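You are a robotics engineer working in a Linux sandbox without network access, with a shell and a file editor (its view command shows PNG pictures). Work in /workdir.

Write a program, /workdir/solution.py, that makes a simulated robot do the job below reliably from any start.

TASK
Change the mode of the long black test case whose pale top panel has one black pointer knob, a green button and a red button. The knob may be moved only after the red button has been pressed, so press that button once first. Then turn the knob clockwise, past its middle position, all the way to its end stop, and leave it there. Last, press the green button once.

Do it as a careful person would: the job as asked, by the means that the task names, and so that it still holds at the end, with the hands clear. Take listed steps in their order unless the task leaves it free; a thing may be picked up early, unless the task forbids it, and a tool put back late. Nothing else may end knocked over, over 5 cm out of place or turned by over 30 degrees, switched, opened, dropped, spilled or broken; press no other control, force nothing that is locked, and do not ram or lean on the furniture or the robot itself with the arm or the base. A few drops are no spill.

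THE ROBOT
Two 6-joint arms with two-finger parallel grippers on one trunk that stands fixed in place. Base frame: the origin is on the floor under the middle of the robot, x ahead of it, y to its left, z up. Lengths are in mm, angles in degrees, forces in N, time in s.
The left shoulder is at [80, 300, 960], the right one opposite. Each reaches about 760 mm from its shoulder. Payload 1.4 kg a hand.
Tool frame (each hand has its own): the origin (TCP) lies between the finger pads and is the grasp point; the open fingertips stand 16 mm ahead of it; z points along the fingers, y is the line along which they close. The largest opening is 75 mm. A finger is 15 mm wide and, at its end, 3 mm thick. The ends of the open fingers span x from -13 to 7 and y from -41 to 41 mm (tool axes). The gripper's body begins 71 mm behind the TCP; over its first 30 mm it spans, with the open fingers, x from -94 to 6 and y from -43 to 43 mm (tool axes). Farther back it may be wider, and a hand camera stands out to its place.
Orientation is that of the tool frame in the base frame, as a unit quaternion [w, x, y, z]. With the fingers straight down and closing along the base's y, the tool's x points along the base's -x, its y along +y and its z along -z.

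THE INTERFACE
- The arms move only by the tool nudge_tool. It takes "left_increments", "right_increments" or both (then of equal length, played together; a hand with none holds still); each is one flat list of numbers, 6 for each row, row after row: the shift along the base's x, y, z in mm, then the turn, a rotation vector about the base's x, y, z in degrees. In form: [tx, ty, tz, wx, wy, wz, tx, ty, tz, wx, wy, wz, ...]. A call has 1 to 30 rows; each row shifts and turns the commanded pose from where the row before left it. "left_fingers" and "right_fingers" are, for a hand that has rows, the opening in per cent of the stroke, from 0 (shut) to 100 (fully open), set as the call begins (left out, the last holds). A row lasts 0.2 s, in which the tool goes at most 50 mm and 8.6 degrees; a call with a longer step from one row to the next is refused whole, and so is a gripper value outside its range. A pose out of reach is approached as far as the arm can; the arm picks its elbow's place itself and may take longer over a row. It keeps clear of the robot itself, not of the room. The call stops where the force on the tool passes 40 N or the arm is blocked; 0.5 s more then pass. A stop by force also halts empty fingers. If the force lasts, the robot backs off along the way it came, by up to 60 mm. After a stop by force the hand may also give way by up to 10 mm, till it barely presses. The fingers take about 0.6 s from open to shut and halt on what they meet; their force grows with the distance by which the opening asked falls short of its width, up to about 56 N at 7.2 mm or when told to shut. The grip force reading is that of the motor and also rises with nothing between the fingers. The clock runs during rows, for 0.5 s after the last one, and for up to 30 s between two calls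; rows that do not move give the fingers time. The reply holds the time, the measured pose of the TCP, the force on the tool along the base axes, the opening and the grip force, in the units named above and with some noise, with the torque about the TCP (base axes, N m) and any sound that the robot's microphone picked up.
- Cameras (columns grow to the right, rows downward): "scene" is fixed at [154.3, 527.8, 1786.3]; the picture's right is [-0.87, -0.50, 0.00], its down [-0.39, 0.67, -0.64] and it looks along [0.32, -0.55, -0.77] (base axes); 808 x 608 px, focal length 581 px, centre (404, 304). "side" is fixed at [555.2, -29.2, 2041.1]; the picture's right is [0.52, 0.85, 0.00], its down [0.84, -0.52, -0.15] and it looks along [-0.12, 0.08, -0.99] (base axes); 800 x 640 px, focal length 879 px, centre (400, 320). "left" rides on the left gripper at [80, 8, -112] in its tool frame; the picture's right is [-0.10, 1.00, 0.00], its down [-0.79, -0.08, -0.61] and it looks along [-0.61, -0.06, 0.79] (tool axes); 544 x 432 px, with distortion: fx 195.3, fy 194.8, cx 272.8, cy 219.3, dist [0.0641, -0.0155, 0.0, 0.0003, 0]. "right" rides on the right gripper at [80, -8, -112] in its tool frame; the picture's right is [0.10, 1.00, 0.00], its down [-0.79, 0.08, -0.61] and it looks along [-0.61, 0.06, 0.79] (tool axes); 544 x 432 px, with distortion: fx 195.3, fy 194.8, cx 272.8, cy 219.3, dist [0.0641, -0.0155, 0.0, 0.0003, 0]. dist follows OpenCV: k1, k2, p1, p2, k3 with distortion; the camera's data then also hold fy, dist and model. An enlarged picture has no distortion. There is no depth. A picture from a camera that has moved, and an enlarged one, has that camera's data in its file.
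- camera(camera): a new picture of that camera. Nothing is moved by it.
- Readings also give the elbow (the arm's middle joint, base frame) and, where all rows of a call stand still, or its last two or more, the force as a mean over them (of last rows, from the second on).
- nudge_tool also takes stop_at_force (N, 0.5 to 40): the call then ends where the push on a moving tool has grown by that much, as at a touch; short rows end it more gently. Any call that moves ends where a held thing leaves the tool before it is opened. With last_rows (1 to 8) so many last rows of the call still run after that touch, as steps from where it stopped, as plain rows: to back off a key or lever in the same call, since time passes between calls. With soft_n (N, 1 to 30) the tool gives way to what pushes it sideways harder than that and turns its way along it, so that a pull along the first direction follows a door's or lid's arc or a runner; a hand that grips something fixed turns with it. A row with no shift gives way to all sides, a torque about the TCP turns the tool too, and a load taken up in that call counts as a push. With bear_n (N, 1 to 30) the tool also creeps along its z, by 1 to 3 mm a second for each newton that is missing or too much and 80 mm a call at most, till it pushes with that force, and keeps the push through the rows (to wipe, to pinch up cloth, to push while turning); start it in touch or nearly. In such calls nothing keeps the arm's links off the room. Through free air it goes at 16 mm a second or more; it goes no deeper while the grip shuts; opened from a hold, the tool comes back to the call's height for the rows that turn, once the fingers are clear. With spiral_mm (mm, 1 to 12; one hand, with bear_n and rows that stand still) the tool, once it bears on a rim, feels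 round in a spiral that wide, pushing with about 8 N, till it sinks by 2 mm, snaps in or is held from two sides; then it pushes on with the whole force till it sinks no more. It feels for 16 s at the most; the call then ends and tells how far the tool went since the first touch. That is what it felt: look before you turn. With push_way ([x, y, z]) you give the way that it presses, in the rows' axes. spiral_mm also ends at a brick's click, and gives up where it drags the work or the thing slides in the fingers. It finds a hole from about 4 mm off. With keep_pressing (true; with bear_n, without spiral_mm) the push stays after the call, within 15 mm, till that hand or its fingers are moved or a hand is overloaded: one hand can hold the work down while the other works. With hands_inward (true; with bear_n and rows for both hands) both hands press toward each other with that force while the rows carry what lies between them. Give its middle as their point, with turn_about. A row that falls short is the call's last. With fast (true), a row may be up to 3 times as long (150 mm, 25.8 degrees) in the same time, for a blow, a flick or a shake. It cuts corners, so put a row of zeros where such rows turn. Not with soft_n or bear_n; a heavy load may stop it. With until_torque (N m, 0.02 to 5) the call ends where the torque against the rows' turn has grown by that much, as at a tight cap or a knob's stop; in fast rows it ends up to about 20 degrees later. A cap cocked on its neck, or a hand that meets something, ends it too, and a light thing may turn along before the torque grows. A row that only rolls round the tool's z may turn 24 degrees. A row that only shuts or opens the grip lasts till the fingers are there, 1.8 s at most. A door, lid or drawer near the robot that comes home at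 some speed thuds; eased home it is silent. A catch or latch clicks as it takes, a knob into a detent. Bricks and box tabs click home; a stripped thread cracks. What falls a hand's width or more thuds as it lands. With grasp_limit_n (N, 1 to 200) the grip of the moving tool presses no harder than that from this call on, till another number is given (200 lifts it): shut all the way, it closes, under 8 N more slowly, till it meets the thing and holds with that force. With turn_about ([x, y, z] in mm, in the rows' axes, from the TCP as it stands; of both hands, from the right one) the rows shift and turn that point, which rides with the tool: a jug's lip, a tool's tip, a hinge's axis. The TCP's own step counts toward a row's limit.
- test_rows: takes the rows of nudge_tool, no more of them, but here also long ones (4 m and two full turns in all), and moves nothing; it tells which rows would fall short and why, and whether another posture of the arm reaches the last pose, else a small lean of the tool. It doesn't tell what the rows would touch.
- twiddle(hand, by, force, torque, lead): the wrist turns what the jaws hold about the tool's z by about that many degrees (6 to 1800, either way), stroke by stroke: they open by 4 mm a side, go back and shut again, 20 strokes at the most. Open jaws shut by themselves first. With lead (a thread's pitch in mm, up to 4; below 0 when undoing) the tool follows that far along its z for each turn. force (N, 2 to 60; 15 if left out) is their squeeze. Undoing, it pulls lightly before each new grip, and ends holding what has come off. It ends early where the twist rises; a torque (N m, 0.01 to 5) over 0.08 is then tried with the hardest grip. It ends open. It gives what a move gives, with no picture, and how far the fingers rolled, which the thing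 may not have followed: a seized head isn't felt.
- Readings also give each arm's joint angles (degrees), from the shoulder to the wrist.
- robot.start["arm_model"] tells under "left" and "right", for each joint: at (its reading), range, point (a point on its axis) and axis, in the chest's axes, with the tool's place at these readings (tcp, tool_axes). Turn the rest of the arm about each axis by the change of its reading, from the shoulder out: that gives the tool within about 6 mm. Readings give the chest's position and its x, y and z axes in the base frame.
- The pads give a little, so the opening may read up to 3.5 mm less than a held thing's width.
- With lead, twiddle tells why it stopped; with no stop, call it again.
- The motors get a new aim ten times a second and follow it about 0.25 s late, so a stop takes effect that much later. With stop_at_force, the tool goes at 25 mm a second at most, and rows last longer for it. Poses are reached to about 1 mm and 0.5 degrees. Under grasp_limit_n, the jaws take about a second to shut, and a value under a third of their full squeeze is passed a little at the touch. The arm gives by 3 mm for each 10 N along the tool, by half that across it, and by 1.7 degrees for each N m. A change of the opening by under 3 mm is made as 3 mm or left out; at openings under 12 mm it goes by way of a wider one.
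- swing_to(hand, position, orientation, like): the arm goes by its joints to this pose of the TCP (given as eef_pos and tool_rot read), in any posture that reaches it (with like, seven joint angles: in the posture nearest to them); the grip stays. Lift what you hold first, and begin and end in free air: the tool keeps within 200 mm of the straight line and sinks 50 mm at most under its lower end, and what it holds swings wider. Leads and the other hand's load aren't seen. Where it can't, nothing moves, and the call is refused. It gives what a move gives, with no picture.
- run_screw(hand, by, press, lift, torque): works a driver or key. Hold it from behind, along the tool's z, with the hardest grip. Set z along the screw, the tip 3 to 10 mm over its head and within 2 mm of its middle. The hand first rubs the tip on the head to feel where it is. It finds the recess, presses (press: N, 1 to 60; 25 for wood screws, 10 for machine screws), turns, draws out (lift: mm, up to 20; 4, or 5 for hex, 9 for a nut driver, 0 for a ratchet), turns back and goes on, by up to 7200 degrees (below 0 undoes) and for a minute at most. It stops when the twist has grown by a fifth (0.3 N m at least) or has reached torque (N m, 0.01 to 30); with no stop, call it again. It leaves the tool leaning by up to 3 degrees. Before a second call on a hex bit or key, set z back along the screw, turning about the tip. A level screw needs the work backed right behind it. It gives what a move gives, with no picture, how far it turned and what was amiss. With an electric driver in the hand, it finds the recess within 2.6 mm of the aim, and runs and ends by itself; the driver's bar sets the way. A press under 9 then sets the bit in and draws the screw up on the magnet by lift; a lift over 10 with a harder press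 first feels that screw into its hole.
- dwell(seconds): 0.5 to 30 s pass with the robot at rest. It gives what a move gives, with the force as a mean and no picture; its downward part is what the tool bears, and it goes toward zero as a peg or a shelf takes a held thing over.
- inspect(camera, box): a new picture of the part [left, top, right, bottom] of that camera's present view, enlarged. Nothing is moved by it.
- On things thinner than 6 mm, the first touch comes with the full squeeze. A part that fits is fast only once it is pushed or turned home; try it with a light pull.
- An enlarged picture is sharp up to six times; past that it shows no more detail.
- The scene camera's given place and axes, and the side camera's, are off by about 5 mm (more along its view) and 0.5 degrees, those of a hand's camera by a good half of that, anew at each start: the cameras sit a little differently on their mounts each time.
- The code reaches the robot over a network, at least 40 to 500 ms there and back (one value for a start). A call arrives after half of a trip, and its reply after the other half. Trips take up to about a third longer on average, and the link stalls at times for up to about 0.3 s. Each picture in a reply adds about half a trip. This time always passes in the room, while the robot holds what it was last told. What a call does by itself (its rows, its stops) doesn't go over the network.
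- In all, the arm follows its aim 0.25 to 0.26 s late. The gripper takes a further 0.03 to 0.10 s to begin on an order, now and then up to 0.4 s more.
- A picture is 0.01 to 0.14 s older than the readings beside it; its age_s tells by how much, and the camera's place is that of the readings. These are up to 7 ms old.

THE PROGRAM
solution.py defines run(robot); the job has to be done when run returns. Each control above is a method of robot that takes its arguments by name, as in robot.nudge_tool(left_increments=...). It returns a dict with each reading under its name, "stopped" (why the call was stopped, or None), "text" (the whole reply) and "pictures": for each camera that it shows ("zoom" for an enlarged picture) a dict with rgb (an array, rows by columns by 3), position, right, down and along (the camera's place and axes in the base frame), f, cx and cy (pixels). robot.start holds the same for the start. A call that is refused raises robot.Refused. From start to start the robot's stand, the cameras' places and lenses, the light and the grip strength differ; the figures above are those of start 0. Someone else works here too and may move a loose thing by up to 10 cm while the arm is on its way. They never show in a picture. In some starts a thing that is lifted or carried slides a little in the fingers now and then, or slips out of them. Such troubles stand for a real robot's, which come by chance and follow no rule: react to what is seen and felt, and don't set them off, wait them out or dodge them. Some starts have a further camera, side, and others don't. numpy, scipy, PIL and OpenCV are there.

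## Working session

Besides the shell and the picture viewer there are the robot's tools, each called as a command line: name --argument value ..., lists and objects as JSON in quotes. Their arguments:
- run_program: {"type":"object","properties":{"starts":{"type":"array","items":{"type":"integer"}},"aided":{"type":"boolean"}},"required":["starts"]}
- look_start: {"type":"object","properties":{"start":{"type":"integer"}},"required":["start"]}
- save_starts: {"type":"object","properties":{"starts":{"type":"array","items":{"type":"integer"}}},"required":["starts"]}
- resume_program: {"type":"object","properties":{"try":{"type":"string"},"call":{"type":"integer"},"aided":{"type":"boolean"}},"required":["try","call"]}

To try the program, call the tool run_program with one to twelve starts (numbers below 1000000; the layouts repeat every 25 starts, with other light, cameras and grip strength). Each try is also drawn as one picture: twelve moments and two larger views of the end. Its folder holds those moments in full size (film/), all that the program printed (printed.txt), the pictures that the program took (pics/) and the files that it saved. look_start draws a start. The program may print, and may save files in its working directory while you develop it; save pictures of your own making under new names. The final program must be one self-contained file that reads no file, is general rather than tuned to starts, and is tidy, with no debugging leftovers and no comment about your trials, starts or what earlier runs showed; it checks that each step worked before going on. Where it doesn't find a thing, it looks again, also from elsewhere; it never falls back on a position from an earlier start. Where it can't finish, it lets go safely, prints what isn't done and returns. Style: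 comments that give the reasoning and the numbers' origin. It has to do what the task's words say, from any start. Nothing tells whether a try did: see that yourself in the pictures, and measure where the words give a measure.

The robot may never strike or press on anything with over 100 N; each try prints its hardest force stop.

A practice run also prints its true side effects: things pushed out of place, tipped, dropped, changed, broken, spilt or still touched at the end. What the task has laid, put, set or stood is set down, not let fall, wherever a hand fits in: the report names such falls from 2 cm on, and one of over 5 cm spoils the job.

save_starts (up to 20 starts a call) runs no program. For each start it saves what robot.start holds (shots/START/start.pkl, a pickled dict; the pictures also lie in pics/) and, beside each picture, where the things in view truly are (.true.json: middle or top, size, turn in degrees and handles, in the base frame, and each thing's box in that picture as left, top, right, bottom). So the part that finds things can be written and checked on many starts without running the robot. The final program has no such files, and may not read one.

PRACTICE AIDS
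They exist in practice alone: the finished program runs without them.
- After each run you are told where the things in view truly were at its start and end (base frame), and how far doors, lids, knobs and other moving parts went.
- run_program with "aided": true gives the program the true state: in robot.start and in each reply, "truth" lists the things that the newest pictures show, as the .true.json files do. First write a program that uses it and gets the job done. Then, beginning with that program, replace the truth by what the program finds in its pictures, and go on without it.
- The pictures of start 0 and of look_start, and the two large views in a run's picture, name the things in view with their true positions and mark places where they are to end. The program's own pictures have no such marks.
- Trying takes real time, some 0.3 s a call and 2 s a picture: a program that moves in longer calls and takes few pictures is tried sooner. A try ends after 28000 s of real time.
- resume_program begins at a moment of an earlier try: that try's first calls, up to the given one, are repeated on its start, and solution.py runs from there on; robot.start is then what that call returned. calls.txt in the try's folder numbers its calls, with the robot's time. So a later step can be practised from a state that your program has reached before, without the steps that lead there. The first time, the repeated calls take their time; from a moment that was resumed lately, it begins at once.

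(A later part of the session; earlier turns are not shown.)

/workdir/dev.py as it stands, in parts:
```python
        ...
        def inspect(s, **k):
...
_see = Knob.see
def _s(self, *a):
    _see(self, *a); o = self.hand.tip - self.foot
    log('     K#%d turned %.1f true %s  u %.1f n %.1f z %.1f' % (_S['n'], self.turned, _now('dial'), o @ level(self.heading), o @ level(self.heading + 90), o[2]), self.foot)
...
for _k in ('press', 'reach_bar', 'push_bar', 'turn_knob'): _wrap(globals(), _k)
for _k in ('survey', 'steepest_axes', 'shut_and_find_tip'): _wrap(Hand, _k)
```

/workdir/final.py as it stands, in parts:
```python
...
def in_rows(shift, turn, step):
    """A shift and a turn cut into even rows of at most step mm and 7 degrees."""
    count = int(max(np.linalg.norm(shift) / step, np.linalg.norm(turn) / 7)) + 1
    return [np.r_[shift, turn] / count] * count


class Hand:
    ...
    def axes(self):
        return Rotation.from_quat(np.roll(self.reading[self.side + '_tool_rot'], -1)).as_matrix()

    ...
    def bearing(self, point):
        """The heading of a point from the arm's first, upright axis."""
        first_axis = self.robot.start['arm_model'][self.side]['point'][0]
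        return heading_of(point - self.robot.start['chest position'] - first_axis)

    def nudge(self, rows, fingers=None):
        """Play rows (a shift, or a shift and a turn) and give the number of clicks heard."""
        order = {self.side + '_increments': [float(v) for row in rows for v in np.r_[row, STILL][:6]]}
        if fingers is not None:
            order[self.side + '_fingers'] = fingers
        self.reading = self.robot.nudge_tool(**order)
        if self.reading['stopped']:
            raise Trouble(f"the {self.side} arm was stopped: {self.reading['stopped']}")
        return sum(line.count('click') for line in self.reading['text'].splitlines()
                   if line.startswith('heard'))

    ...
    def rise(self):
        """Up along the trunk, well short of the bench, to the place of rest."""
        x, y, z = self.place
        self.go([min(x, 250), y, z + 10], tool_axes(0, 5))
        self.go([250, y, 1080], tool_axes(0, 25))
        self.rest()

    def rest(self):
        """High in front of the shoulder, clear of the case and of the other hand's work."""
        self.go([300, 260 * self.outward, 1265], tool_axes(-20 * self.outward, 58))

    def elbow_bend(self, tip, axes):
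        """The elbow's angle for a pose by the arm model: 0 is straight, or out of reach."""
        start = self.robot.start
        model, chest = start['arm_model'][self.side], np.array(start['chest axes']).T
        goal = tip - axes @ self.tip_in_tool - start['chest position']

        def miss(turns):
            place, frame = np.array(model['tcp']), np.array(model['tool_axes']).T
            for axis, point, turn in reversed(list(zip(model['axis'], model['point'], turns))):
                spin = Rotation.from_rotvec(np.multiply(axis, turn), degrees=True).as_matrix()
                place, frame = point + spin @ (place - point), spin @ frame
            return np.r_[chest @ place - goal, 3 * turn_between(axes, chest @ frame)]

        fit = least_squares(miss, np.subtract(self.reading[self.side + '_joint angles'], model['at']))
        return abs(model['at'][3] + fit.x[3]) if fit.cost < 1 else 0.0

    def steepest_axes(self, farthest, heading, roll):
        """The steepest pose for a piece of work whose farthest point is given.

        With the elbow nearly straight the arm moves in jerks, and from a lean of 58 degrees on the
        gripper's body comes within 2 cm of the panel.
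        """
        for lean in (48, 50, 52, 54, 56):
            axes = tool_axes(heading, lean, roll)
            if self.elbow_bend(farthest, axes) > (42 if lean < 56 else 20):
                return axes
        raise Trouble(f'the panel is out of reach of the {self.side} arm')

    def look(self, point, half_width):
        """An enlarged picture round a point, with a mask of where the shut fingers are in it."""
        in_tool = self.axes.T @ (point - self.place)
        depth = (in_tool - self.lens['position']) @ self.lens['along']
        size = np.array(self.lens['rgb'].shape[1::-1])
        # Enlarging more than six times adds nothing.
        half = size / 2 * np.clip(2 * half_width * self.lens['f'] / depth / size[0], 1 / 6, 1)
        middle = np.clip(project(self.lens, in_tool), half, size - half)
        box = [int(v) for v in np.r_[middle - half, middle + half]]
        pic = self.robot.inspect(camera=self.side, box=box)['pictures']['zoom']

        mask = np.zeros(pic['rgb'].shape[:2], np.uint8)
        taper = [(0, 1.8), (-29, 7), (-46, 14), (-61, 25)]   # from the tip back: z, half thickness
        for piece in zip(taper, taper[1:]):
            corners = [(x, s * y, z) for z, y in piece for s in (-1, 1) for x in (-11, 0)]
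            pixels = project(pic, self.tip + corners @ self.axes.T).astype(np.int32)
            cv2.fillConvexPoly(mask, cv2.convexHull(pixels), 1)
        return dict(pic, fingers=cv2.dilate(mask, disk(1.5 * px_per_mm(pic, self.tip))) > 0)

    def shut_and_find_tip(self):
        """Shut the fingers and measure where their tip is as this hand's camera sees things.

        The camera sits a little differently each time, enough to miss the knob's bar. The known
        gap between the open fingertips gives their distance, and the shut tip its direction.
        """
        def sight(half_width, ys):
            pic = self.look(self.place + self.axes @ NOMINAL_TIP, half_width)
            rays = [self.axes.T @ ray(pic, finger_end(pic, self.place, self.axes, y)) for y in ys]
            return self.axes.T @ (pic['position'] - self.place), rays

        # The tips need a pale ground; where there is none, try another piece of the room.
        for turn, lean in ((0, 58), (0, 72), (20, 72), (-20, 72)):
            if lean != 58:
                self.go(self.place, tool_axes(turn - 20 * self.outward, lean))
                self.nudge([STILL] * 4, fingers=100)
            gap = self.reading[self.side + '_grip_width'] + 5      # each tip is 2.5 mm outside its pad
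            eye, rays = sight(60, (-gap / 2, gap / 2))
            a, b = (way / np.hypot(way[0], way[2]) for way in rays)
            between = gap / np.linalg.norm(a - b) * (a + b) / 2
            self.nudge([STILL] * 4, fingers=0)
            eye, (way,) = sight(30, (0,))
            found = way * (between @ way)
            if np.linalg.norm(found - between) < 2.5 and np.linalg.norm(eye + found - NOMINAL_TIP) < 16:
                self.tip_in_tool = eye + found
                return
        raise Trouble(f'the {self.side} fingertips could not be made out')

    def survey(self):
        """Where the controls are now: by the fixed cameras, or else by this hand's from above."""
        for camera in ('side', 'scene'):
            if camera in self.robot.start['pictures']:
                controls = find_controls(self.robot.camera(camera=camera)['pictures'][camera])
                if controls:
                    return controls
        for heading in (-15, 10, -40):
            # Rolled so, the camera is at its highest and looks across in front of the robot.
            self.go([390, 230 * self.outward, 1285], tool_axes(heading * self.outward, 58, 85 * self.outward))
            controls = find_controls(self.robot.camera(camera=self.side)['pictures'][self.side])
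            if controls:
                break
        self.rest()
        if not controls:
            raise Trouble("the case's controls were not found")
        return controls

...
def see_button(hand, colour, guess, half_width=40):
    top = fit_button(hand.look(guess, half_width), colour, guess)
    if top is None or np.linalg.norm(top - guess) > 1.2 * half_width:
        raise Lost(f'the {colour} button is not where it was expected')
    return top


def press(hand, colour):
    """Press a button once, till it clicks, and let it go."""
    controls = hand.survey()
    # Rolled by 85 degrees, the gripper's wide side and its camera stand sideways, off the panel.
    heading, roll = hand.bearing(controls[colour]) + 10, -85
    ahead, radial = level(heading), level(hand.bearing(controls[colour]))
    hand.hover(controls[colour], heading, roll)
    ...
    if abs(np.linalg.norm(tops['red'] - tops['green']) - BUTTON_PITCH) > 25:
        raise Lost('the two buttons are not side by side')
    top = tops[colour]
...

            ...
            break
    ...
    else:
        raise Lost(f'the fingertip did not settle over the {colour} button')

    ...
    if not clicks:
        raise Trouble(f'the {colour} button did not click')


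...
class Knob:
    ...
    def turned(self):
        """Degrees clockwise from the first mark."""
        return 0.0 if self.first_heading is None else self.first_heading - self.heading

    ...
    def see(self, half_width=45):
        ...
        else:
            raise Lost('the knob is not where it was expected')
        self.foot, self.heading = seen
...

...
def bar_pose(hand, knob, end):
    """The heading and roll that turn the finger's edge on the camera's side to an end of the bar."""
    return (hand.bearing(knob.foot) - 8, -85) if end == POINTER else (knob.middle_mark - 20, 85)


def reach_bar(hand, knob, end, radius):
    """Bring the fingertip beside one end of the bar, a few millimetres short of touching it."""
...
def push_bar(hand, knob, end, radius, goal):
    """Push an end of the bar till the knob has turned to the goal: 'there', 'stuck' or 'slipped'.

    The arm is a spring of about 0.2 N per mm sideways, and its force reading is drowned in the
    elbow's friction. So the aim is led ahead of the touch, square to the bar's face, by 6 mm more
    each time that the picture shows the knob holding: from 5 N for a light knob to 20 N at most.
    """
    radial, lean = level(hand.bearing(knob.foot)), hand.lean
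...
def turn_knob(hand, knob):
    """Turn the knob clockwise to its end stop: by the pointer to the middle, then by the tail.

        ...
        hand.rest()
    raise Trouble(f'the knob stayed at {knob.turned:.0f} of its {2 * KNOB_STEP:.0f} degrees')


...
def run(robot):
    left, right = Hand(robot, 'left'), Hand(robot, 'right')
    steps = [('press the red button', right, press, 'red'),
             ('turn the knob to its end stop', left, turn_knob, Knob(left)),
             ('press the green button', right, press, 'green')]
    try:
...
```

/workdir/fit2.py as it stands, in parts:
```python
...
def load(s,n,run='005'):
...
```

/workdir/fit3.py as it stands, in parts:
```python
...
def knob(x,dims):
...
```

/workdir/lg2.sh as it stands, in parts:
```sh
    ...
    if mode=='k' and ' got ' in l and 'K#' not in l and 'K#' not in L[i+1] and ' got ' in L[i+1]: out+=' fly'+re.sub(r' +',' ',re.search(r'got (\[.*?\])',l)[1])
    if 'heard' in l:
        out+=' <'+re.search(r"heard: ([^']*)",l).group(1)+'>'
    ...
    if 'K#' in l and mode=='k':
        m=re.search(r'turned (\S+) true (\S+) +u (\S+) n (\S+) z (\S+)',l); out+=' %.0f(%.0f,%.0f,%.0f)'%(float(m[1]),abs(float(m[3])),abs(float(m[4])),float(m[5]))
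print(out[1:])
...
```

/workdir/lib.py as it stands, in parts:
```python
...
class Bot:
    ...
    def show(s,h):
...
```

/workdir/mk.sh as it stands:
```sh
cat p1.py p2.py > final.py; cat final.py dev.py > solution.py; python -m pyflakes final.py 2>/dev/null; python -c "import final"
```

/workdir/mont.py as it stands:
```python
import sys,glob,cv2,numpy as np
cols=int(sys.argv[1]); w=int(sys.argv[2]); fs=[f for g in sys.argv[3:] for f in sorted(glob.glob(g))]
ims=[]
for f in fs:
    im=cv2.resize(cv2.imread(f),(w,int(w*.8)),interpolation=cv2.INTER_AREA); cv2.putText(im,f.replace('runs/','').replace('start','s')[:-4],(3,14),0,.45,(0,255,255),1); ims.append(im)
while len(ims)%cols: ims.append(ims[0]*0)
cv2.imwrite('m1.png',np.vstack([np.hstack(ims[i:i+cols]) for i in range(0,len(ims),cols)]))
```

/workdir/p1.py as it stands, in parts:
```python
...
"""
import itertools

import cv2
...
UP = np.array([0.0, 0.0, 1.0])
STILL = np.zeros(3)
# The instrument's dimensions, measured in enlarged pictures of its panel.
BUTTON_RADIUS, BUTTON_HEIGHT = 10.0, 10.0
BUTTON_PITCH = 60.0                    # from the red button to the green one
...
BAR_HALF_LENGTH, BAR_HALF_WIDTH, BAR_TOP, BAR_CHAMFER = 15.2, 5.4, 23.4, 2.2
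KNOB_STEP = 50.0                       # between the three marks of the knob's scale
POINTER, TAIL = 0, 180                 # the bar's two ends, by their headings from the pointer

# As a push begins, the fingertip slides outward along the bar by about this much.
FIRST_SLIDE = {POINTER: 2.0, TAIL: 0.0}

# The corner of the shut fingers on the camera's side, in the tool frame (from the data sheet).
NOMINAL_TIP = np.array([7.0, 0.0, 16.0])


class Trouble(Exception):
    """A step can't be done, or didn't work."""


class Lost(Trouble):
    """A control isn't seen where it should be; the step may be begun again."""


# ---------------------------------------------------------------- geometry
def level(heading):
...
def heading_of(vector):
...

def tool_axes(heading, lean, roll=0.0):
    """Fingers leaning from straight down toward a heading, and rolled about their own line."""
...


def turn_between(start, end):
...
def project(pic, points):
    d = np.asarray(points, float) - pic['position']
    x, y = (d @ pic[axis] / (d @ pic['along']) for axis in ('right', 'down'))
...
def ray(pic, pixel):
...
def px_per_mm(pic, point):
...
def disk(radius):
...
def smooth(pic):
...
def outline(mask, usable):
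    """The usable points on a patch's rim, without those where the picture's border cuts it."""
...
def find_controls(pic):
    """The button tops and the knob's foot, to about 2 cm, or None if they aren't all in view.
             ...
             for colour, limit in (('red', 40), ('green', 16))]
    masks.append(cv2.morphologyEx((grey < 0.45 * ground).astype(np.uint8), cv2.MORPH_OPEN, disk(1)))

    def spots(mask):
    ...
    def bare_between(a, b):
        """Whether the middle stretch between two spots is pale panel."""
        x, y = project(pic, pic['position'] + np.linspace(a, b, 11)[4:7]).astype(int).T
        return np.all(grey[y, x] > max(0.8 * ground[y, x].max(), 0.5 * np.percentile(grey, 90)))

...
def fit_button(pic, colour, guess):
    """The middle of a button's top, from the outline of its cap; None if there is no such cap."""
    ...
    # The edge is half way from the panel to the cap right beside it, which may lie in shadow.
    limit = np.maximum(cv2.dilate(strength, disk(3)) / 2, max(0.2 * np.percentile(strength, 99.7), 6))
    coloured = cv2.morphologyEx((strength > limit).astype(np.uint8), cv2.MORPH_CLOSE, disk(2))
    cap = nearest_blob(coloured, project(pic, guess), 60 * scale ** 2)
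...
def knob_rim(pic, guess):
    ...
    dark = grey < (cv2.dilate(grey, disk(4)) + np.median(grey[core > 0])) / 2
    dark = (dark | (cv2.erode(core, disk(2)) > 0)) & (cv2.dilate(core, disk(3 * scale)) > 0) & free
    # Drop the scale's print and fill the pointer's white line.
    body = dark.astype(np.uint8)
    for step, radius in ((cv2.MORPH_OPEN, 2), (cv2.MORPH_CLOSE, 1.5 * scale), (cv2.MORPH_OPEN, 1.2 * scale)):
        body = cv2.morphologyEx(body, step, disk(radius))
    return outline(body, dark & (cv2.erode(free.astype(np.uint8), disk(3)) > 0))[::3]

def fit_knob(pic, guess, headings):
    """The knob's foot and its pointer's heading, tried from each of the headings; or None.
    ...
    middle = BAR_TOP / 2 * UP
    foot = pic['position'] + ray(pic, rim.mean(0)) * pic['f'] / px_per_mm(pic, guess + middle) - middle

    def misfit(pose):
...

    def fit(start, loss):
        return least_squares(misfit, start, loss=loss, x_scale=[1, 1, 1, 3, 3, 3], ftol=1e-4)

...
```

```bash
cd /workdir && sed -i 's/out+=.  %.0f(%.0f,%.0f)/XX/' lg2.sh && python - <<'E'
s=open('lg2.sh').read()
s=s.replace("out+=' %.0f(%.0f,%.0f)'%(float(m[1]),abs(float(m[3])),float(m[5]))","out+=' %.0f(%.0f,%.0f,%.0f)'%(float(m[1]),abs(float(m[3])),abs(float(m[4])),float(m[5]))")
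s=s.replace("    if 'heard' in l:","    if mode=='k' and ' got ' in l and 'K#' not in l and 'K#' not in L[i+1] and ' got ' in L[i+1]: out+=' fly'+re.sub(r' +',' ',re.search(r'got (\\[.*?\\])',l)[1])\n    if 'heard' in l:")
open('lg2.sh','w').write(s)
E
sh lg2.sh 016 | cut -c1-400
```

```text
== runs/016_start0
 press red lean 54 [6.8 0.9 17.8] [0.5 0.2 17.3] <click> d [-14.1 -9. -69.2] got [ -4.1 -3.5 -19.6] F [0.0, -0.1, 4.9] el 76.0
 push_bar 0 13.0 46.0: 0(12,7,13) 0(12,7,10) 0(12,7,10) 0(12,7,11) 1(12,7,10) 1(13,7,10) 2(13,7,10) 2(13,8,11) 3(12,7,11) fly[ 17.7 -30.5 19.3] <click> -> slipped OOR
 push_bar 180 10.0 96.0: 55(9,8,12) 55(10,8,12) 55(9,9,12) 55(10,9,12) 55(9,9,12) 55(10,10,12) 55(10,10,12) 55(10,10,12) 57(10,10,12) <click> 100(8,8,12) -> there
 press green lean 56 [7.8 4. 23.2] [-0.2 -0.4 13.6] <click> d [-12.6 -9.6 -65.6] got [ -2.7 -3. -15.9] F [2.8, 2.2, 6.0] el 70.4
== runs/016_start23
 press red lean 48 [6.1 6. 22.2] [-2.2 3.2 13.1] [-1. 1.6 11.7] <click> d [-12.2 -10.8 -63.7] got [ 0.5 -2. -14.4] F [0.9, 0.6, 5.7] el 77.6
 push_bar 0 13.0 46.0: 1(12,6,15) 1(13,6,11) 1(10,6,11) 1(10,6,10) 1(10,6,10) 2(10,6,10) 2(10,6,10) 2(10,6,11) 3(10,6,11) fly[ 24.8 -16.6 20.8] -> slipped
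 push_bar 0 11.5 46.0: 42(10,6,8) <click> 50(10,6,8) -> there
 push_bar 180 10.0 96.0: 50(10,10,12) 50(10,10,12) 50(10,11,12) 51(10,11,11) 51(10,11,12) 52(10,12,12) 52(10,12,12) 53(10,12,12) 53(10,12,12) 53(10,12,12) <click> 100(7,8,12) -> there
 press green lean 52 [2.2 7.6 22. ] [-2.8 2. 16.1] [-0.5 0.8 12.6] <click> d [-11.8 -11.3 -64.6] got [ -1.7 -2.7 -14.8] F [1.9, 4.2, 6.8] el 76.6
== runs/016_start3
 press red lean 48 [3.7 1.9 21.6] [0.3 0.2 13.2] <click> d [-13.9 -9. -65.2] got [ 0.9 -2.8 -14.7] F [3.7, 1.4, 5.5] el 75.0
 push_bar 0 13.0 46.0: 0(12,7,13) 0(13,7,10) 0(11,7,11) 0(12,7,11) 1(13,7,10) 1(13,8,11) 1(13,7,11) 2(13,7,11) 2(13,8,11) fly[ 15. -20.9 17. ] <click> -> slipped
 push_bar 180 10.0 96.0: 55(8,8,13) 54(8,8,12) 54(8,9,12) 54(8,8,12) 54(8,9,12) 54(8,10,12) 54(9,10,13) 56(8,10,12) <click> 99(7,8,12) -> there
 press green lean 50 [4.5 3.8 22.4] [-0.3 0.9 15.5] <click> d [-12.4 -10.9 -67.5] got [ 1.5 -2.9 -16.4] F [4.3, 1.8, 6.7] el 71.5
== runs/016_start35
 press red lean 50 [5.4 6.4 20.8] [-0.4 1.9 14.9] <click> d [-12. -12.3 -67. ] got [ -1.4 -3.4 -18.2] F [2.2, 2.0, 6.6] el 76.3
 push_bar 0 13.0 46.0: 0(13,7,13) 1(13,7,12) 1(13,7,12) 2(12,7,12) 3(13,7,12) 18(12,8,13) <click> 59(12,7,16) -> there
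 push_bar 180 10.0 96.0: 58(9,7,12) 58(9,8,12) 58(9,8,12) 57(9,8,12) 58(9,8,12) <click> 100(8,7,11) -> there
 press green lean 56 [6.4 7. 20. ] [-1. 1.9 16.9] <click> d [-10.4 -13.3 -68.9] got [ -2.1 -3.8 -19.9] F [3.2, 2.7, 5.9] el 78.0
== runs/016_start36
 press red lean 48 [4.1 1.9 27.3] [0.2 -0.1 17.3] <click> d [-13.5 -9.1 -69.3] got [ -0.7 -1.4 -20.9] F [-1.2, 0.1, 3.8] el 81.9
 push_bar 0 13.0 46.0: -0(11,6,13) 0(12,6,11) 0(12,6,13) 0(11,6,11) 1(10,6,11) 1(10,6,10) 2(11,6,11) 2(11,6,11) 3(11,6,11) 14(10,7,11) fly[ 21.2 -30.9 19.5] <click> -> slipped
 push_bar 180 10.0 96.0: 62(10,8,14) 61(10,9,14) 62(10,9,14) 61(10,9,14) 61(10,9,14) 61(10,9,14) 61(10,9,14) 70(9,9,14) <click> 99(7,7,15) -> there
 press green lean 48 [4.7 5. 17.8] [-0.5 -0. 16.9] <click> d [-11.8 -10.5 -68.9] got [ -0.4 -1. -20.5] F [2.1, 0.9, 6.3] el 71.3
== runs/016_start37
 press red lean 48 [4.5 3.1 22.6] [-1.4 -0.6 17.5] <click> d [-11.1 -9.8 -69.5] got [ 1.1 -1.4 -21.4] F [-0.4, 0.4, 3.6] el 78.9
 push_bar 0 13.0 46.0: 1(13,6,12) 1(12,7,12) 1(12,7,12) 3(12,7,12) 11(12,7,12) 24(11,7,13) <click> 56(13,6,16) -> there
 push_bar 180 10.0 96.0: 55(9,8,12) 55(10,8,12) 55(10,8,12) 55(10,8,12) 55(9,9,12) 56(10,9,12) <click> 100(7,7,12) -> there
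 press green lean 50 [4.3 3.3 18.8] [-0.3 -0.4 16.3] <click> d [-11.2 -11.1 -68.3] got [ -0.6 -2.3 -19.9] F [2.7, 1.2, 5.3] el 71.1
```

```bash
cd /workdir && grep -h "<< tip" runs/01[2-6]_start*/log.txt | awk '{printf "%s ", $0; if (NR%4==0) print ""}' | sed 's/<< tip//g; s/  */ /g'; for d in runs/01[2-6]_start*; do awk '/>> shut_and/{c=0;p=1} p&&/ got /{c++} /<< tip/{printf "%d ",c;p=0}' $d/log.txt; done; echo; python - <<'E'
import pickle,glob,numpy as np
for f in sorted(glob.glob('shots/*/start.pkl'),key=lambda s:int(s.split('/')[1])):
    s=pickle.load(open(f,'rb')); print(f.split('/')[1],np.round(s['left_eef_pos']),np.round(s['right_eef_pos']),list(s['pictures']),s['left_grip_width'])
E
```

```text
 [ 6.1 -0.5 17. ] [ 5.3 -5.3 16.3] [ 5.6 -3.8 16.6] [ 1.5 -1.4 21.2] 
 [ 6.6 -1.2 16.2] [ 8.2 0.1 17.7] [ 6.1 -0.4 17.2] [ 5.5 -5.2 16.1] 
 [ 5. -3.4 16.8] [ 1.7 -1.3 21.1] [ 3.1 2.6 17.9] [ 3.8 -3.3 14.8] 
 [ 6.6 -1.7 16.6] [ 9.4 -0.7 12.7] [ 0.7 1.1 19.8] [ 1.6 -2.1 23.6] 
 [ 2.3 0.5 23. ] [ 3.3 -0.2 15.1] [ 6.1 -0.4 17.2] [ 5. -5.2 16.1] 
 [ 8.2 -0.9 15.8] [ 9.7 -0.7 12.7] [ 0.7 1.1 19.8] [ 1.6 -2.1 23.6] 
 [ 2.3 0.5 23. ] [ 3.3 -0.2 15.1] [ 6.2 -0.3 17. ] [ 5.5 -5.2 16.2] 
 [ 8.4 -0.9 16. ] [ 9.7 -0.7 12.7] [ 0.8 0.9 19.8] [ 1.3 -2.1 23.2] 
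 [ 9.6 -0.7 14.1] [ 6.3 -1.1 19.5] [ 8.9 -0.8 19.3] [ 1.8 -3.6 18.9] 
 [10. 0.2 8.4] [ 2.8 -4.9 24.2] [ 6.1 -0.4 17.2] [ 5.3 -5.2 16.2] 
 [ 6.6 -1.7 16.6] [ 9.5 -0.7 12.8] [ 0.8 0.9 19.8] [ 1.3 -2.3 23.5] 
 [10.1 0.3 8.3] [ 3. -4.9 24.2] [ 1.8 1.9 20.6] [ 2.6 -1.4 19.2] 
 [ 6.2 -1.8 13.8] [ 3.3 -3.5 19.7] 1 1 1 1 1 1 1 1 1 1 1 1 1 1 1 1 1 1 1 1 1 1 1 1 1 1 1 1 1 1 1 1 1 1 1 1 1 1 1 1 1 1 1 1 1 1 1 1 1 1 
0 [308. 299. 884.] [ 295. -378.  884.] ['scene', 'right', 'left', 'side'] 75.0
1 [ 308.  300. 1033.] [ 236. -463. 1035.] ['scene', 'right', 'left', 'side'] 75.0
2 [ 306.  300. 1033.] [ 236. -463. 1034.] ['scene', 'right', 'left', 'side'] 75.0
3 [307. 297. 884.] [ 289. -376.  884.] ['scene', 'right', 'left', 'side'] 75.0
4 [ 306.  302. 1032.] [ 237. -462. 1034.] ['scene', 'right', 'left', 'side'] 74.9
5 [ 306.  302. 1032.] [ 239. -465. 1035.] ['scene', 'right', 'left', 'side'] 75.0
6 [307. 298. 884.] [ 292. -378.  884.] ['scene', 'right', 'left', 'side'] 75.0
7 [ 307.  303. 1033.] [ 237. -462. 1034.] ['scene', 'right', 'left', 'side'] 75.0
8 [ 304.  302. 1033.] [ 237. -462. 1034.] ['scene', 'right', 'left', 'side'] 75.1
9 [306. 298. 884.] [ 292. -378.  884.] ['scene', 'right', 'left', 'side'] 74.9
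10 [ 306.  298. 1033.] [ 238. -464. 1035.] ['scene', 'right', 'left', 'side'] 75.0
11 [ 303.  298. 1032.] [ 236. -463. 1034.] ['scene', 'right', 'left', 'side'] 75.0
12 [ 306.  300. 1033.] [ 237. -461. 1034.] ['scene', 'right', 'left', 'side'] 75.0
13 [ 306.  298. 1033.] [ 236. -463. 1034.] ['scene', 'right', 'left', 'side'] 75.0
14 [ 306.  303. 1033.] [ 237. -463. 1034.] ['scene', 'right', 'left', 'side'] 75.0
15 [ 306.  300. 1033.] [ 236. -464. 1035.] ['scene', 'right', 'left', 'side'] 75.0
16 [ 306.  303. 1033.] [ 237. -463. 1035.] ['scene', 'right', 'left', 'side'] 75.0
17 [ 303.  300. 1032.] [ 238. -460. 1033.] ['scene', 'right', 'left', 'side'] 74.9
18 [ 306.  298. 1033.] [ 237. -463. 1034.] ['scene', 'right', 'left', 'side'] 75.0
19 [ 305.  298. 1033.] [ 237. -463. 1034.] ['scene', 'right', 'left', 'side'] 75.0
20 [ 306.  301. 1034.] [ 237. -463. 1034.] ['scene', 'right', 'left', 'side'] 74.9
21 [ 306.  302. 1033.] [ 236. -463. 1034.] ['scene', 'right', 'left', 'side'] 75.0
22 [ 306.  300. 1033.] [ 237. -464. 1035.] ['scene', 'right', 'left', 'side'] 75.1
23 [ 292.  378. 1034.] [ 239. -465. 1035.] ['scene', 'right', 'left', 'side'] 74.9
24 [ 306.  300. 1033.] [ 236. -463. 1035.] ['scene', 'right', 'left', 'side'] 75.0
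25 [307. 300. 885.] [ 295. -379.  885.] ['scene', 'right', 'left', 'side'] 75.0
26 [ 307.  301. 1033.] [ 237. -463. 1034.] ['scene', 'right', 'left', 'side'] 74.9
27 [ 306.  300. 1033.] [ 236. -463. 1035.] ['scene', 'right', 'left', 'side'] 75.1
28 [307. 300. 884.] [ 289. -376.  884.] ['scene', 'right', 'left', 'side'] 75.0
29 [ 306.  299. 1032.] [ 237. -462. 1034.] ['scene', 'right', 'left', 'side'] 75.0
30 [ 306.  300. 1032.] [ 239. -465. 1035.] ['scene', 'right', 'left', 'side'] 75.0
31 [307. 302. 884.] [ 292. -378.  884.] ['scene', 'right', 'left', 'side'] 75.1
32 [ 307.  303. 1033.] [ 237. -462. 1034.] ['scene', 'right', 'left', 'side'] 75.0
```

```bash
cd /workdir && grep -h "heard" runs/01[2-6]_start*/log.txt | sed -E "s/.*heard: ([^']*)'.*/\1/" | sort | uniq -c; grep -h "out of reach" runs/016_start*/log.txt | cut -c1-200; ls runs/016_start0/pics | head -30; python mont.py 6 300 runs/016_start0/pics/00[1-9]*zoom*.png runs/016_start35/pics/00[1-9]*zoom*.png 2>&1 | tail -1
```

```text
     93 click
59.8 l d [-78.1  28.1  61. ] got [-2.9  2.3  0.2] F [6.4, -1.9, 2.3] el 19.8 ['left hand out of reach, approached as far as the arm can: ro']
000_left.json
000_left.png
000_right.json
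000_right.png
000_scene.json
000_scene.png
000_side.json
000_side.png
004_zoom.json
004_zoom.png
007_zoom.json
007_zoom.png
011_zoom.json
011_zoom.png
014_zoom.json
014_zoom.png
015_side.json
015_side.png
017_zoom.json
017_zoom.png
018_zoom.json
018_zoom.png
021_zoom.json
021_zoom.png
024_zoom.json
024_zoom.png
026_zoom.json
026_zoom.png
033_side.json
033_side.png
```

```bash
cd /workdir && cp p1.py p1_016.py && cp p2.py p2_016.py && cat > p2.py <<'E'


def finger_end(pic, place, axes, y):
    """The pixel of the dark fingertip expected at y in the tool frame; fingers point up in view."""
    grey = smooth(pic).mean(2)
    dark = ndimage.binary_opening(grey < 0.5 * np.percentile(grey, 70), iterations=2)
    rows, columns = np.nonzero(dark)
    if not len(rows):
        raise Lost('no finger shows against the ground')
    end, pad = project(pic, place + [NOMINAL_TIP + [0, y, 0], [NOMINAL_TIP[0], y, 0]] @ axes.T)
    scale = px_per_mm(pic, place + axes @ NOMINAL_TIP)
    # The finger is the dark patch nearest to where its pad should be.
    labels = ndimage.label(dark)[0][rows, columns]
    seed = np.argmin(np.hypot(columns - pad[0], rows - pad[1]))
    own = (labels == labels[seed]) & (np.abs(columns - end[0]) < 15 * scale)
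    own[seed] = True
    last = own & (rows < rows[own].min() + 1.2 * scale)
    return np.array([columns[last].mean() + 0.5, rows[last].min()])


# ---------------------------------------------------------------- one hand

def in_rows(shift, turn, step):
    """A shift and a turn cut into even rows of at most step mm and 7 degrees."""
    count = int(max(np.linalg.norm(shift) / step, np.linalg.norm(turn) / 7)) + 1
    return [np.r_[shift, turn] / count] * count


class Hand:
    def __init__(self, robot, side):
        self.robot, self.side = robot, side
        self.outward = 1 if side == 'left' else -1
        self.reading = robot.start
        self.tip_in_tool = NOMINAL_TIP
        self.over_panel = False
        # The camera's mount in the tool frame, to tell where in its view a thing will show.
        self.lens = dict(robot.start['pictures'][side])
        self.lens['position'] = self.lens['position'] - self.place
        for key in ('position', 'right', 'down', 'along'):
            self.lens[key] = self.axes.T @ self.lens[key]

    @property
    def place(self):
        return np.array(self.reading[self.side + '_eef_pos'], float)

    @property
    def axes(self):
        return Rotation.from_quat(np.roll(self.reading[self.side + '_tool_rot'], -1)).as_matrix()

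    @property
    def heading(self):
        return heading_of(self.axes[:, 2])

    @property
    def lean(self):
        return np.degrees(np.arccos(-self.axes[2, 2]))

    @property
    def tip(self):
        return self.place + self.axes @ self.tip_in_tool

    def bearing(self, point):
        """The heading of a point from the arm's first, upright axis."""
        first_axis = self.robot.start['arm_model'][self.side]['point'][0]
        return heading_of(point - self.robot.start['chest position'] - first_axis)

    # ---- moving

    def nudge(self, rows, fingers=None):
        """Play rows (a shift, or a shift and a turn) and give the number of clicks heard."""
        order = {self.side + '_increments': [float(v) for r in rows for v in np.r_[r, STILL][:6]]}
        if fingers is not None:
            order[self.side + '_fingers'] = fingers
        self.reading = self.robot.nudge_tool(**order)
        if self.reading['stopped']:
            raise Trouble(f"the {self.side} arm was stopped: {self.reading['stopped']}")
        return sum(line.count('click') for line in self.reading['text'].splitlines()
                   if line.startswith('heard'))

    def go(self, place, axes, step=35.0):
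        self.nudge(in_rows(place - self.place, turn_between(self.axes, axes), step))

    def put_tip(self, point, axes=None, step=35.0):
        axes = self.axes if axes is None else axes
        self.go(point - axes @ self.tip_in_tool, axes, step)

    def rise(self):
        """Up along the trunk, well short of the bench, to the place of rest."""
        x, y, z = self.place
        self.go([min(x, 250), y, z + 10], tool_axes(0, 5))
        self.go([250, y, 1080], tool_axes(0, 25))
        self.rest()

    def hover(self, point, heading, roll):
        """To a close view of a point on the panel, far enough off for any error in that point."""
        self.over_panel = True
        self.put_tip(point - 125 * level(heading) + 110 * UP, tool_axes(heading, 52, roll))

    def withdraw(self):
        """Up out of the controls and back, never farther from the shoulder than the hand is now."""
        back = -level(self.bearing(self.place))
        self.nudge([8 * UP + 5 * back] * 2 + [15 * UP + 25 * back] * 3)
        self.over_panel = False

    def rest(self):
        """High in front of the shoulder, clear of the case and of the other hand's work."""
        if self.over_panel:
            self.withdraw()
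        self.go([300, 260 * self.outward, 1265], tool_axes(-20 * self.outward, 58))

    def elbow_bend(self, tip, axes):
        """The elbow's angle for a pose by the arm model: 0 is straight, or out of reach."""
        start = self.robot.start
        model, chest = start['arm_model'][self.side], np.array(start['chest axes']).T
        goal = tip - axes @ self.tip_in_tool - start['chest position']

        def miss(turns):
            place, frame = np.array(model['tcp']), np.array(model['tool_axes']).T
            for axis, point, turn in reversed(list(zip(model['axis'], model['point'], turns))):
                spin = Rotation.from_rotvec(np.multiply(axis, turn), degrees=True).as_matrix()
                place, frame = point + spin @ (place - point), spin @ frame
            return np.r_[chest @ place - goal, 3 * turn_between(axes, chest @ frame)]

        now = np.subtract(self.reading[self.side + '_joint angles'], model['at'])
        fit = least_squares(miss, now)
        return abs(model['at'][3] + fit.x[3]) if fit.cost < 1 else 0.0

    def steepest_axes(self, farthest, heading, roll):
        """The steepest pose for a piece of work whose farthest point is given.

        With the elbow nearly straight the arm moves in jerks, and from a lean of 58 degrees on the
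        gripper's body comes within 2 cm of the panel.
        """
        for lean in (48, 50, 52, 54, 56):
            axes = tool_axes(heading, lean, roll)
            if self.elbow_bend(farthest, axes) > (42 if lean < 56 else 20):
                return axes
        raise Trouble(f'the panel is out of reach of the {self.side} arm')

    # ---- seeing

    def look(self, point, half_width):
        """An enlarged picture round a point, with a mask of where the shut fingers are in it."""
        in_tool = self.axes.T @ (point - self.place)
        depth = (in_tool - self.lens['position']) @ self.lens['along']
        size = np.array(self.lens['rgb'].shape[1::-1])
        # Enlarging more than six times adds nothing.
        half = size / 2 * np.clip(2 * half_width * self.lens['f'] / depth / size[0], 1 / 6, 1)
        middle = np.clip(project(self.lens, in_tool), half, size - half)
        box = [int(v) for v in np.r_[middle - half, middle + half]]
        pic = self.robot.inspect(camera=self.side, box=box)['pictures']['zoom']

        mask = np.zeros(pic['rgb'].shape[:2], np.uint8)
        for piece in zip(FINGER_TAPER, FINGER_TAPER[1:]):
            corners = [(x, s * y, z) for z, y in piece for s in (-1, 1) for x in (-TIP_WIDTH, 0)]
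            pixels = project(pic, self.tip + corners @ self.axes.T).astype(np.int32)
            cv2.fillConvexPoly(mask, cv2.convexHull(pixels), 1)
        return dict(pic, fingers=cv2.dilate(mask, disk(1.5 * px_per_mm(pic, self.tip))) > 0)

    def measure_tip(self):
        """Shut the open fingers and give their tip in the tool frame, as the hand's camera sees it.

        The camera sits a little differently each time, enough to miss the knob's bar. The known
        gap between the open fingertips gives their distance, and the shut tip its direction.
        """
        def sight(half_width, ys):
            pic = self.look(self.place + self.axes @ NOMINAL_TIP, half_width)
            rays = [self.axes.T @ ray(pic, finger_end(pic, self.place, self.axes, y)) for y in ys]
            return self.axes.T @ (pic['position'] - self.place), rays

        gap = self.reading[self.side + '_grip_width'] + 5    # each tip is 2.5 mm outside its pad
        eye, rays = sight(60, (-gap / 2, gap / 2))
        a, b = (way / np.hypot(way[0], way[2]) for way in rays)
        between = gap / np.linalg.norm(a - b) * (a + b) / 2
        self.nudge([STILL] * 4, fingers=0)
        eye, (way,) = sight(30, (0,))
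        found = way * (between @ way)
        # The shut tip lies between the open ones, and within the mount's play of its drawn place.
        if np.linalg.norm(found - between) > 2.5 or np.linalg.norm(eye + found - NOMINAL_TIP) > 16:
            raise Lost('something else was taken for a fingertip')
        return eye + found

    def shut_and_find_tip(self):
        """The tips need a pale ground; where there is none, try another piece of the room."""
        for heading, lean in ((-20, 58), (-20, 72), (0, 72), (-40, 72)):
            turn = turn_between(self.axes, tool_axes(heading * self.outward, lean))
            self.nudge(in_rows(STILL, turn, 1) + [STILL] * 3, fingers=100)
            with contextlib.suppress(Lost):
                self.tip_in_tool = self.measure_tip()
                return
        raise Trouble(f'the {self.side} fingertips could not be made out')

    def survey(self):
        """Where the controls are now: by the fixed cameras, or else by this hand's from above."""
        self.rest()
        for camera in ('side', 'scene'):
            if camera in self.robot.start['pictures']:
                controls = find_controls(self.robot.camera(camera=camera)['pictures'][camera])
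                if controls:
                    return controls
        for heading in (-15, 10, -40):
            # Rolled so, the camera is at its highest and looks across in front of the robot.
            axes = tool_axes(heading * self.outward, 58, ROLL * self.outward)
            self.go([390, 230 * self.outward, 1285], axes)
            controls = find_controls(self.robot.camera(camera=self.side)['pictures'][self.side])
            if controls:
                self.rest()
                return controls
        raise Lost("the case's controls were not found")


# ---------------------------------------------------------------- the buttons

def see_button(hand, colour, guess, half_width=40):
    top = fit_button(hand.look(guess, half_width), colour, guess)
    if top is None or np.linalg.norm(top - guess) > 1.2 * half_width:
        raise Lost(f'the {colour} button is not where it was expected')
    return top


def press(hand, colour):
    """Press a button once, till it clicks, and let it go."""
    controls = hand.survey()
    bearing = hand.bearing(controls[colour])
    heading = bearing + 10             # off the arm's line, which keeps the wrist's axes apart
    ahead, radial = level(heading), level(bearing)
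    hand.hover(controls[colour], heading, -ROLL)
    # The binding posts are red too: it is the button only if its fellow is beside it.
    tops = {c: see_button(hand, c, controls[c], 70) for c in ('red', 'green')}
    if abs(np.linalg.norm(tops['red'] - tops['green']) - BUTTON_PITCH) > 25:
        raise Lost('the two buttons are not side by side')
    top = tops[colour]
    axes = hand.steepest_axes(top + 42 * UP, heading, -ROLL)
    # The middle of the finger's end, not its corner, is to land on the button's middle.
    offset = axes @ [TIP_WIDTH / 2, 0, 0]
    hand.put_tip(top + offset - 45 * ahead + 65 * UP, axes)
    top = see_button(hand, colour, top)
    hand.put_tip(top + offset + 42 * UP, axes, 10)

    # As the elbow reverses to go down, the tip drops by up to 14 mm more than it is told and swings
    # 6 mm beyond that. This is got over with room to spare. From there on the tip never goes ahead
    # by more than a fifth of what it sinks, so that the elbow keeps bending.
    shift = -12 * UP
    for _ in range(7):
        if hand.nudge([shift / 3] * 3):
            return                     # a click: it has been pressed, and must not be again
        # From lower than this the finger hides too much of the cap, and the last view stands.
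        if (hand.tip - top)[2] > 10:
            top = see_button(hand, colour, top)
        off = hand.tip - top - offset
        if off[2] < 18 and np.hypot(*off[:2]) < 3:
            break
        sink = np.clip(off[2] - 14, 1, 8)
        shift = np.r_[-off[:2], -sink]
        shift -= max(shift @ radial - sink / 5, 0) * radial
    else:
        raise Lost(f'the fingertip did not settle over the {colour} button')

    # The arm is a soft spring here, 0.13 N per mm, so the aim goes far below the button: by 60 mm
    # (8 N) in one even push, which leaves no time to flutter, and on to 17 N if there is no click.
    # The push leans back a little, lest the tip skid forward, and pitches the wrist down as much as
    # the load bends it up.
    touch = np.r_[top + offset + 2 * UP - hand.tip, STILL]
    push = np.r_[-UP - 0.3 * ahead, 0.1 * level(heading + 90)]
    depth, rows = 60, [touch / 3] * 3 + [10 * push] * 6
    while True:
        clicked = hand.nudge(rows + [STILL] * 2)
        missed = (top - hand.tip)[2] > 2 * BUTTON_TRAVEL
        if clicked or missed or depth > 120:
            break
        depth, rows = depth + 18, [9 * push] * 2
    hand.nudge([-push * depth / 4] * 4 + [15 * UP - 5 * ahead] * 2)
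    if missed and not clicked:
        raise Lost(f'the fingertip went past the {colour} button')
    if not clicked:
        raise Trouble(f'the {colour} button did not click')


# ---------------------------------------------------------------- the knob

class Knob:
    """The knob as a hand's camera last saw it."""

    def __init__(self):
        self.foot = self.middle_mark = self.heading = self.first_heading = None

    @property
    def turned(self):
        """Degrees clockwise from the first mark."""
        return 0.0 if self.first_heading is None else self.first_heading - self.heading

    @property
    def end_to_push(self):
        """Before the middle only the pointer's driving face is turned to the robot, past it only
        the tail's."""
        return POINTER if self.turned < KNOB_STEP - 8 else TAIL

    def find(self, hand):
        controls = hand.survey()
        # The middle mark lies square to the row of controls.
        self.foot, self.middle_mark = controls['knob'], controls['row'] - 90

    def see(self, hand, half_width=45):
        # Guesses on either side, since the bar turned a little each way has much the same outline.
        around = self.middle_mark if self.heading is None else self.heading - 10
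        for wider in (1, 1.5):
            pic = hand.look(self.foot + BAR_TOP / 2 * UP, half_width * wider)
            seen = fit_knob(pic, self.foot, [around, around - 35, around + 35])
            if seen and np.linalg.norm(seen[0] - self.foot) < 1.2 * half_width:
                break
        else:
            raise Lost('the knob is not where it was expected')
        self.foot, self.heading = seen
        if self.first_heading is None:
            marks_done = round((self.middle_mark + KNOB_STEP - self.heading) / KNOB_STEP)
            self.first_heading = self.heading + KNOB_STEP * marks_done

    def beside(self, end, radius, gap=0.0):
        """The fingertip's place, half way up, against the face that drives an end clockwise."""
        heading = self.heading + end
        out = BAR_HALF_WIDTH + TIP_THICKNESS / 2 + gap
        return self.foot + radius * level(heading) + out * level(heading + 90) + 12 * UP


def bar_pose(hand, knob, end):
    """The heading and roll that turn the finger's edge on the camera's side to an end of the bar.

    At the tail the finger lies across the bar's corner, nearly along the bar as that will stand at
    the stop. So it has the whole lever, and stays on when the knob snaps round.
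    """
    if end == POINTER:
        return hand.bearing(knob.foot) - 8, -ROLL
    return knob.middle_mark - 20, ROLL


def reach_bar(hand, knob, end, radius):
    """From the hover, bring the fingertip to a few millimetres beside one end of the bar."""
    # The elbow must not reverse as the push begins, or the tip jumps along the bar. The push on the
    # pointer stretches the arm, so the tip comes in low from behind; that on the tail bends it a
    # little, so the tip comes down from above.
    if end == POINTER:
        bearing = hand.bearing(knob.foot)
        way, stages, gap = 0.94 * level(bearing - 20) - 0.34 * UP, (75, 50, 30, 14), 4
        farthest = knob.beside(end, radius) + 25 * level(bearing)
    else:
        way, stages, gap = -UP, (32, 20, 9), 7
        farthest = knob.beside(end, radius) + stages[0] * UP
    axes = hand.steepest_axes(farthest, *bar_pose(hand, knob, end))
    hand.put_tip(knob.beside(end, radius, gap) - stages[0] * way, axes)
    knob.see(hand)
    for distance in (*stages[1:], 0, 0, 0, 0):
        goal = knob.beside(end, radius, gap) - distance * way
        if distance == 0 and np.linalg.norm(hand.tip - goal) < 3:
            return
        hand.put_tip(goal, step=10)
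        knob.see(hand)


def push_bar(hand, knob, end, radius, goal):
    """Push an end of the bar till the knob has turned to the goal: 'there', 'stuck' or 'slipped'.

    The arm is a spring of about 0.2 N per mm sideways, and its force reading is drowned in the
    elbow's friction. So the aim is led ahead of the touch by 6 mm more each time that the picture
    shows the knob holding, to 20 N at the most.
    """
    radial, lean = level(hand.bearing(knob.foot)), hand.lean
    aim, twist = hand.tip, np.zeros(3)
    trim = -FIRST_SLIDE[end] * level(knob.heading + end)
    lead, moved = 0, 0.0
    try:
        while lead < 100:
            lead += 6 if moved < 8 else 1
            # The push is square to the bar's face, or to the finger where that meets the corner.
            way = level(min(knob.heading + end - 90, hand.heading + 90))
            # Along its own line the arm gives less than half as much, and there its tip dips.
            give = way + (way @ radial) * (0.3 * UP - 0.55 * radial)
            step = knob.beside(end, radius) + lead * give + trim - aim
            # The load folds the wrist down, and the elbow straightens in its place. Past 6 degrees
            # the fold is made good, lest the arm run out of reach.
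            turn = max(lean - 6 - hand.lean, 0) * level(hand.heading - 90)
            aim, twist = aim + step, twist + turn
            hand.nudge(in_rows(step, turn, 6) + [STILL] * 2)

            off = hand.tip - knob.foot
            if np.hypot(*off[:2]) > BAR_HALF_LENGTH + 5 or off[2] > BAR_TOP:
                return 'slipped'
            before = knob.turned
            knob.see(hand)
            moved = knob.turned - before
            # The stop counts only when the knob stands at it under a push of 5 N.
            if knob.turned > goal and (end == POINTER or lead >= 24):
                return 'there'
            if moved < 8:
                # The face is slippery: where the tip creeps along it, the aim is trimmed against it.
                creep = hand.tip - knob.beside(end, radius)
                trim -= 0.6 * (creep - (creep @ way) * way)
            elif knob.turned % KNOB_STEP > 0.55 * KNOB_STEP:
                lead = min(lead, 24)   # past half way the next detent pulls, and a light push does
        return 'stuck'
    finally:
        # Take the lead off before lifting, so that the finger neither drags the bar nor springs on.
        away = 3 * level(knob.heading + end + 90)
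        lift = max(BAR_TOP + 12 - (hand.tip - knob.foot)[2], 0) * (UP - radial / 4)
        hand.nudge(in_rows(hand.tip + away - aim, -twist, 20) + [lift / 3] * 3)


def turn_knob(hand, knob):
    """Turn the knob clockwise to its end stop: by the pointer to the middle, then by the tail."""
    # The pictures give the angle to about 2 degrees; twice that short of a mark counts as on it.
    goal = {POINTER: KNOB_STEP - 4, TAIL: 2 * KNOB_STEP - 4}
    # The tip bears far out on the pointer for leverage, and reaches 5 mm past the tail's corner.
    radius = {POINTER: 13.0, TAIL: 10.0}
    for _ in range(8):
        knob.find(hand)
        end = knob.end_to_push
        hand.hover(knob.foot, *bar_pose(hand, knob, end))
        knob.see(hand, 70)
        if end != knob.end_to_push:
            continue
        began = knob.turned
        reach_bar(hand, knob, end, radius[end] - FIRST_SLIDE[end])
        outcome = push_bar(hand, knob, end, radius[end], goal[end])
        if outcome == 'slipped':
            hand.hover(knob.foot, *bar_pose(hand, knob, end))
        else:
            hand.withdraw()
        knob.see(hand, 60)
        # It has to stay at the stop when let go. If the tip slid off as it got there, one more
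        # stroke makes sure that it is all the way round.
        if knob.turned > goal[TAIL] and (outcome == 'there' or began > goal[TAIL]):
            return
        if knob.turned < goal[end]:
            radius[end] = np.clip(radius[end] + (1.0 if outcome == 'stuck' else -1.5), 8.0, 14.5)
    raise Trouble(f'the knob stayed at {knob.turned:.0f} of its {2 * KNOB_STEP:.0f} degrees')


# ---------------------------------------------------------------- the job

def carry_out(hand, step, *args):
    """Do a step, afresh if it loses sight of its control, and end clear of the case in any event."""
    try:
        for _ in range(2):
            with contextlib.suppress(Lost):
                return step(hand, *args)
        return step(hand, *args)
    finally:
        hand.rest()


def run(robot):
    left, right = Hand(robot, 'left'), Hand(robot, 'right')
    steps = [('press the red button', right, press, 'red'),
             ('turn the knob to its end stop', left, turn_knob, Knob()),
             ('press the green button', right, press, 'green')]
    try:
        for hand in (right, left):
            hand.rise()
            hand.shut_and_find_tip()
        while steps:
            carry_out(*steps[0][1:])
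            steps.pop(0)
    except (Trouble, robot.Refused) as trouble:
        print(f"Stopped, as {trouble}. Not done: {', '.join(step[0] for step in steps) or 'none'}.")
E
python - <<'E'
s=open('/workdir/p1.py').read()
s=s.replace("import itertools\n","import contextlib\nimport itertools\n")
s=s.replace("BUTTON_RADIUS, BUTTON_HEIGHT = 10.0, 10.0","BUTTON_RADIUS, BUTTON_HEIGHT, BUTTON_TRAVEL = 10.0, 10.0, 3.0")
a=s.index("# As a push begins"); b=s.index("class Trouble")
s=s[:a]+'''# The corner of the shut fingers on the camera's side, in the tool frame (from the data sheet).
NOMINAL_TIP = np.array([7.0, 0.0, 16.0])
# The shut fingers as their own camera shows them; the taper is z from the tip and half thickness.
TIP_WIDTH, TIP_THICKNESS = 11.0, 2.6
FINGER_TAPER = [(0, 1.8), (-29, 7), (-46, 14), (-61, 25)]
# Rolled by this much, the gripper's wide side and its camera stand out sideways, off the panel.
ROLL = 85
# The arm yields sideways first, so as a push on the pointer begins, the tip slides outward on it.
FIRST_SLIDE = {POINTER: 2.0, TAIL: 0.0}


'''+s[b:]
s=s.replace('''        x, y = project(pic, pic['position'] + np.linspace(a, b, 11)[4:7]).astype(int).T
''','''        pixels = project(pic, pic['position'] + np.linspace(a, b, 11)[4:7]).astype(int)
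        x, y = np.clip(pixels, 0, np.subtract(grey.shape[::-1], 1)).T
''')
s=s.replace('''    masks.append(cv2.morphologyEx((grey < 0.45 * ground).astype(np.uint8), cv2.MORPH_OPEN, disk(1)))
''','''    black = (grey < 0.45 * ground).astype(np.uint8)
    masks.append(cv2.morphologyEx(black, cv2.MORPH_OPEN, disk(1)))
''')
s=s.replace('''    limit = np.maximum(cv2.dilate(strength, disk(3)) / 2, max(0.2 * np.percentile(strength, 99.7), 6))
''','''    grain = max(0.2 * np.percentile(strength, 99.7), 6)
    limit = np.maximum(cv2.dilate(strength, disk(3)) / 2, grain)
''')
s=s.replace('''    dark = (dark | (cv2.erode(core, disk(2)) > 0)) & (cv2.dilate(core, disk(3 * scale)) > 0) & free
    # Drop the scale's print and fill the pointer's white line.
    body = dark.astype(np.uint8)
    for step, radius in ((cv2.MORPH_OPEN, 2), (cv2.MORPH_CLOSE, 1.5 * scale), (cv2.MORPH_OPEN, 1.2 * scale)):
        body = cv2.morphologyEx(body, step, disk(radius))
''','''    dark = (dark | (cv2.erode(core, disk(2)) > 0)) & (cv2.dilate(core, disk(3 * scale)) > 0) & free
    # Drop specks, fill the pointer's white line, and drop the scale's print.
    body = cv2.morphologyEx(dark.astype(np.uint8), cv2.MORPH_OPEN, disk(2))
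    body = cv2.morphologyEx(body, cv2.MORPH_CLOSE, disk(1.5 * scale))
    body = cv2.morphologyEx(body, cv2.MORPH_OPEN, disk(1.2 * scale))
''')
s=s.replace('''    foot = pic['position'] + ray(pic, rim.mean(0)) * pic['f'] / px_per_mm(pic, guess + middle) - middle
''','''    distance = np.linalg.norm(guess + middle - pic['position'])
    foot = pic['position'] + distance * ray(pic, rim.mean(0)) - middle
''')
s=s.replace("    def fit(start, loss):\n        return least_squares(misfit, start,","    def fit(pose, loss):\n        return least_squares(misfit, pose,")
open('/workdir/p1.py','w').write(s)
d=open('/workdir/dev.py').read()
d=d.replace("def _s(self, *a):\n    _see(self, *a); o = self.hand.tip - self.foot","def _s(self, hand, *a):\n    _see(self, hand, *a); o = hand.tip - self.foot")
d=d.replace("('survey', 'steepest_axes', 'shut_and_find_tip')","('survey', 'steepest_axes', 'shut_and_find_tip', 'measure_tip')")
open('/workdir/dev.py','w').write(d)
E
sh mk.sh; awk 'length>100{print FILENAME": "FNR": "length}' final.py; wc -l final.py
```

```text
final.py: 691: 101
final.py: 737: 101
760 final.py
```

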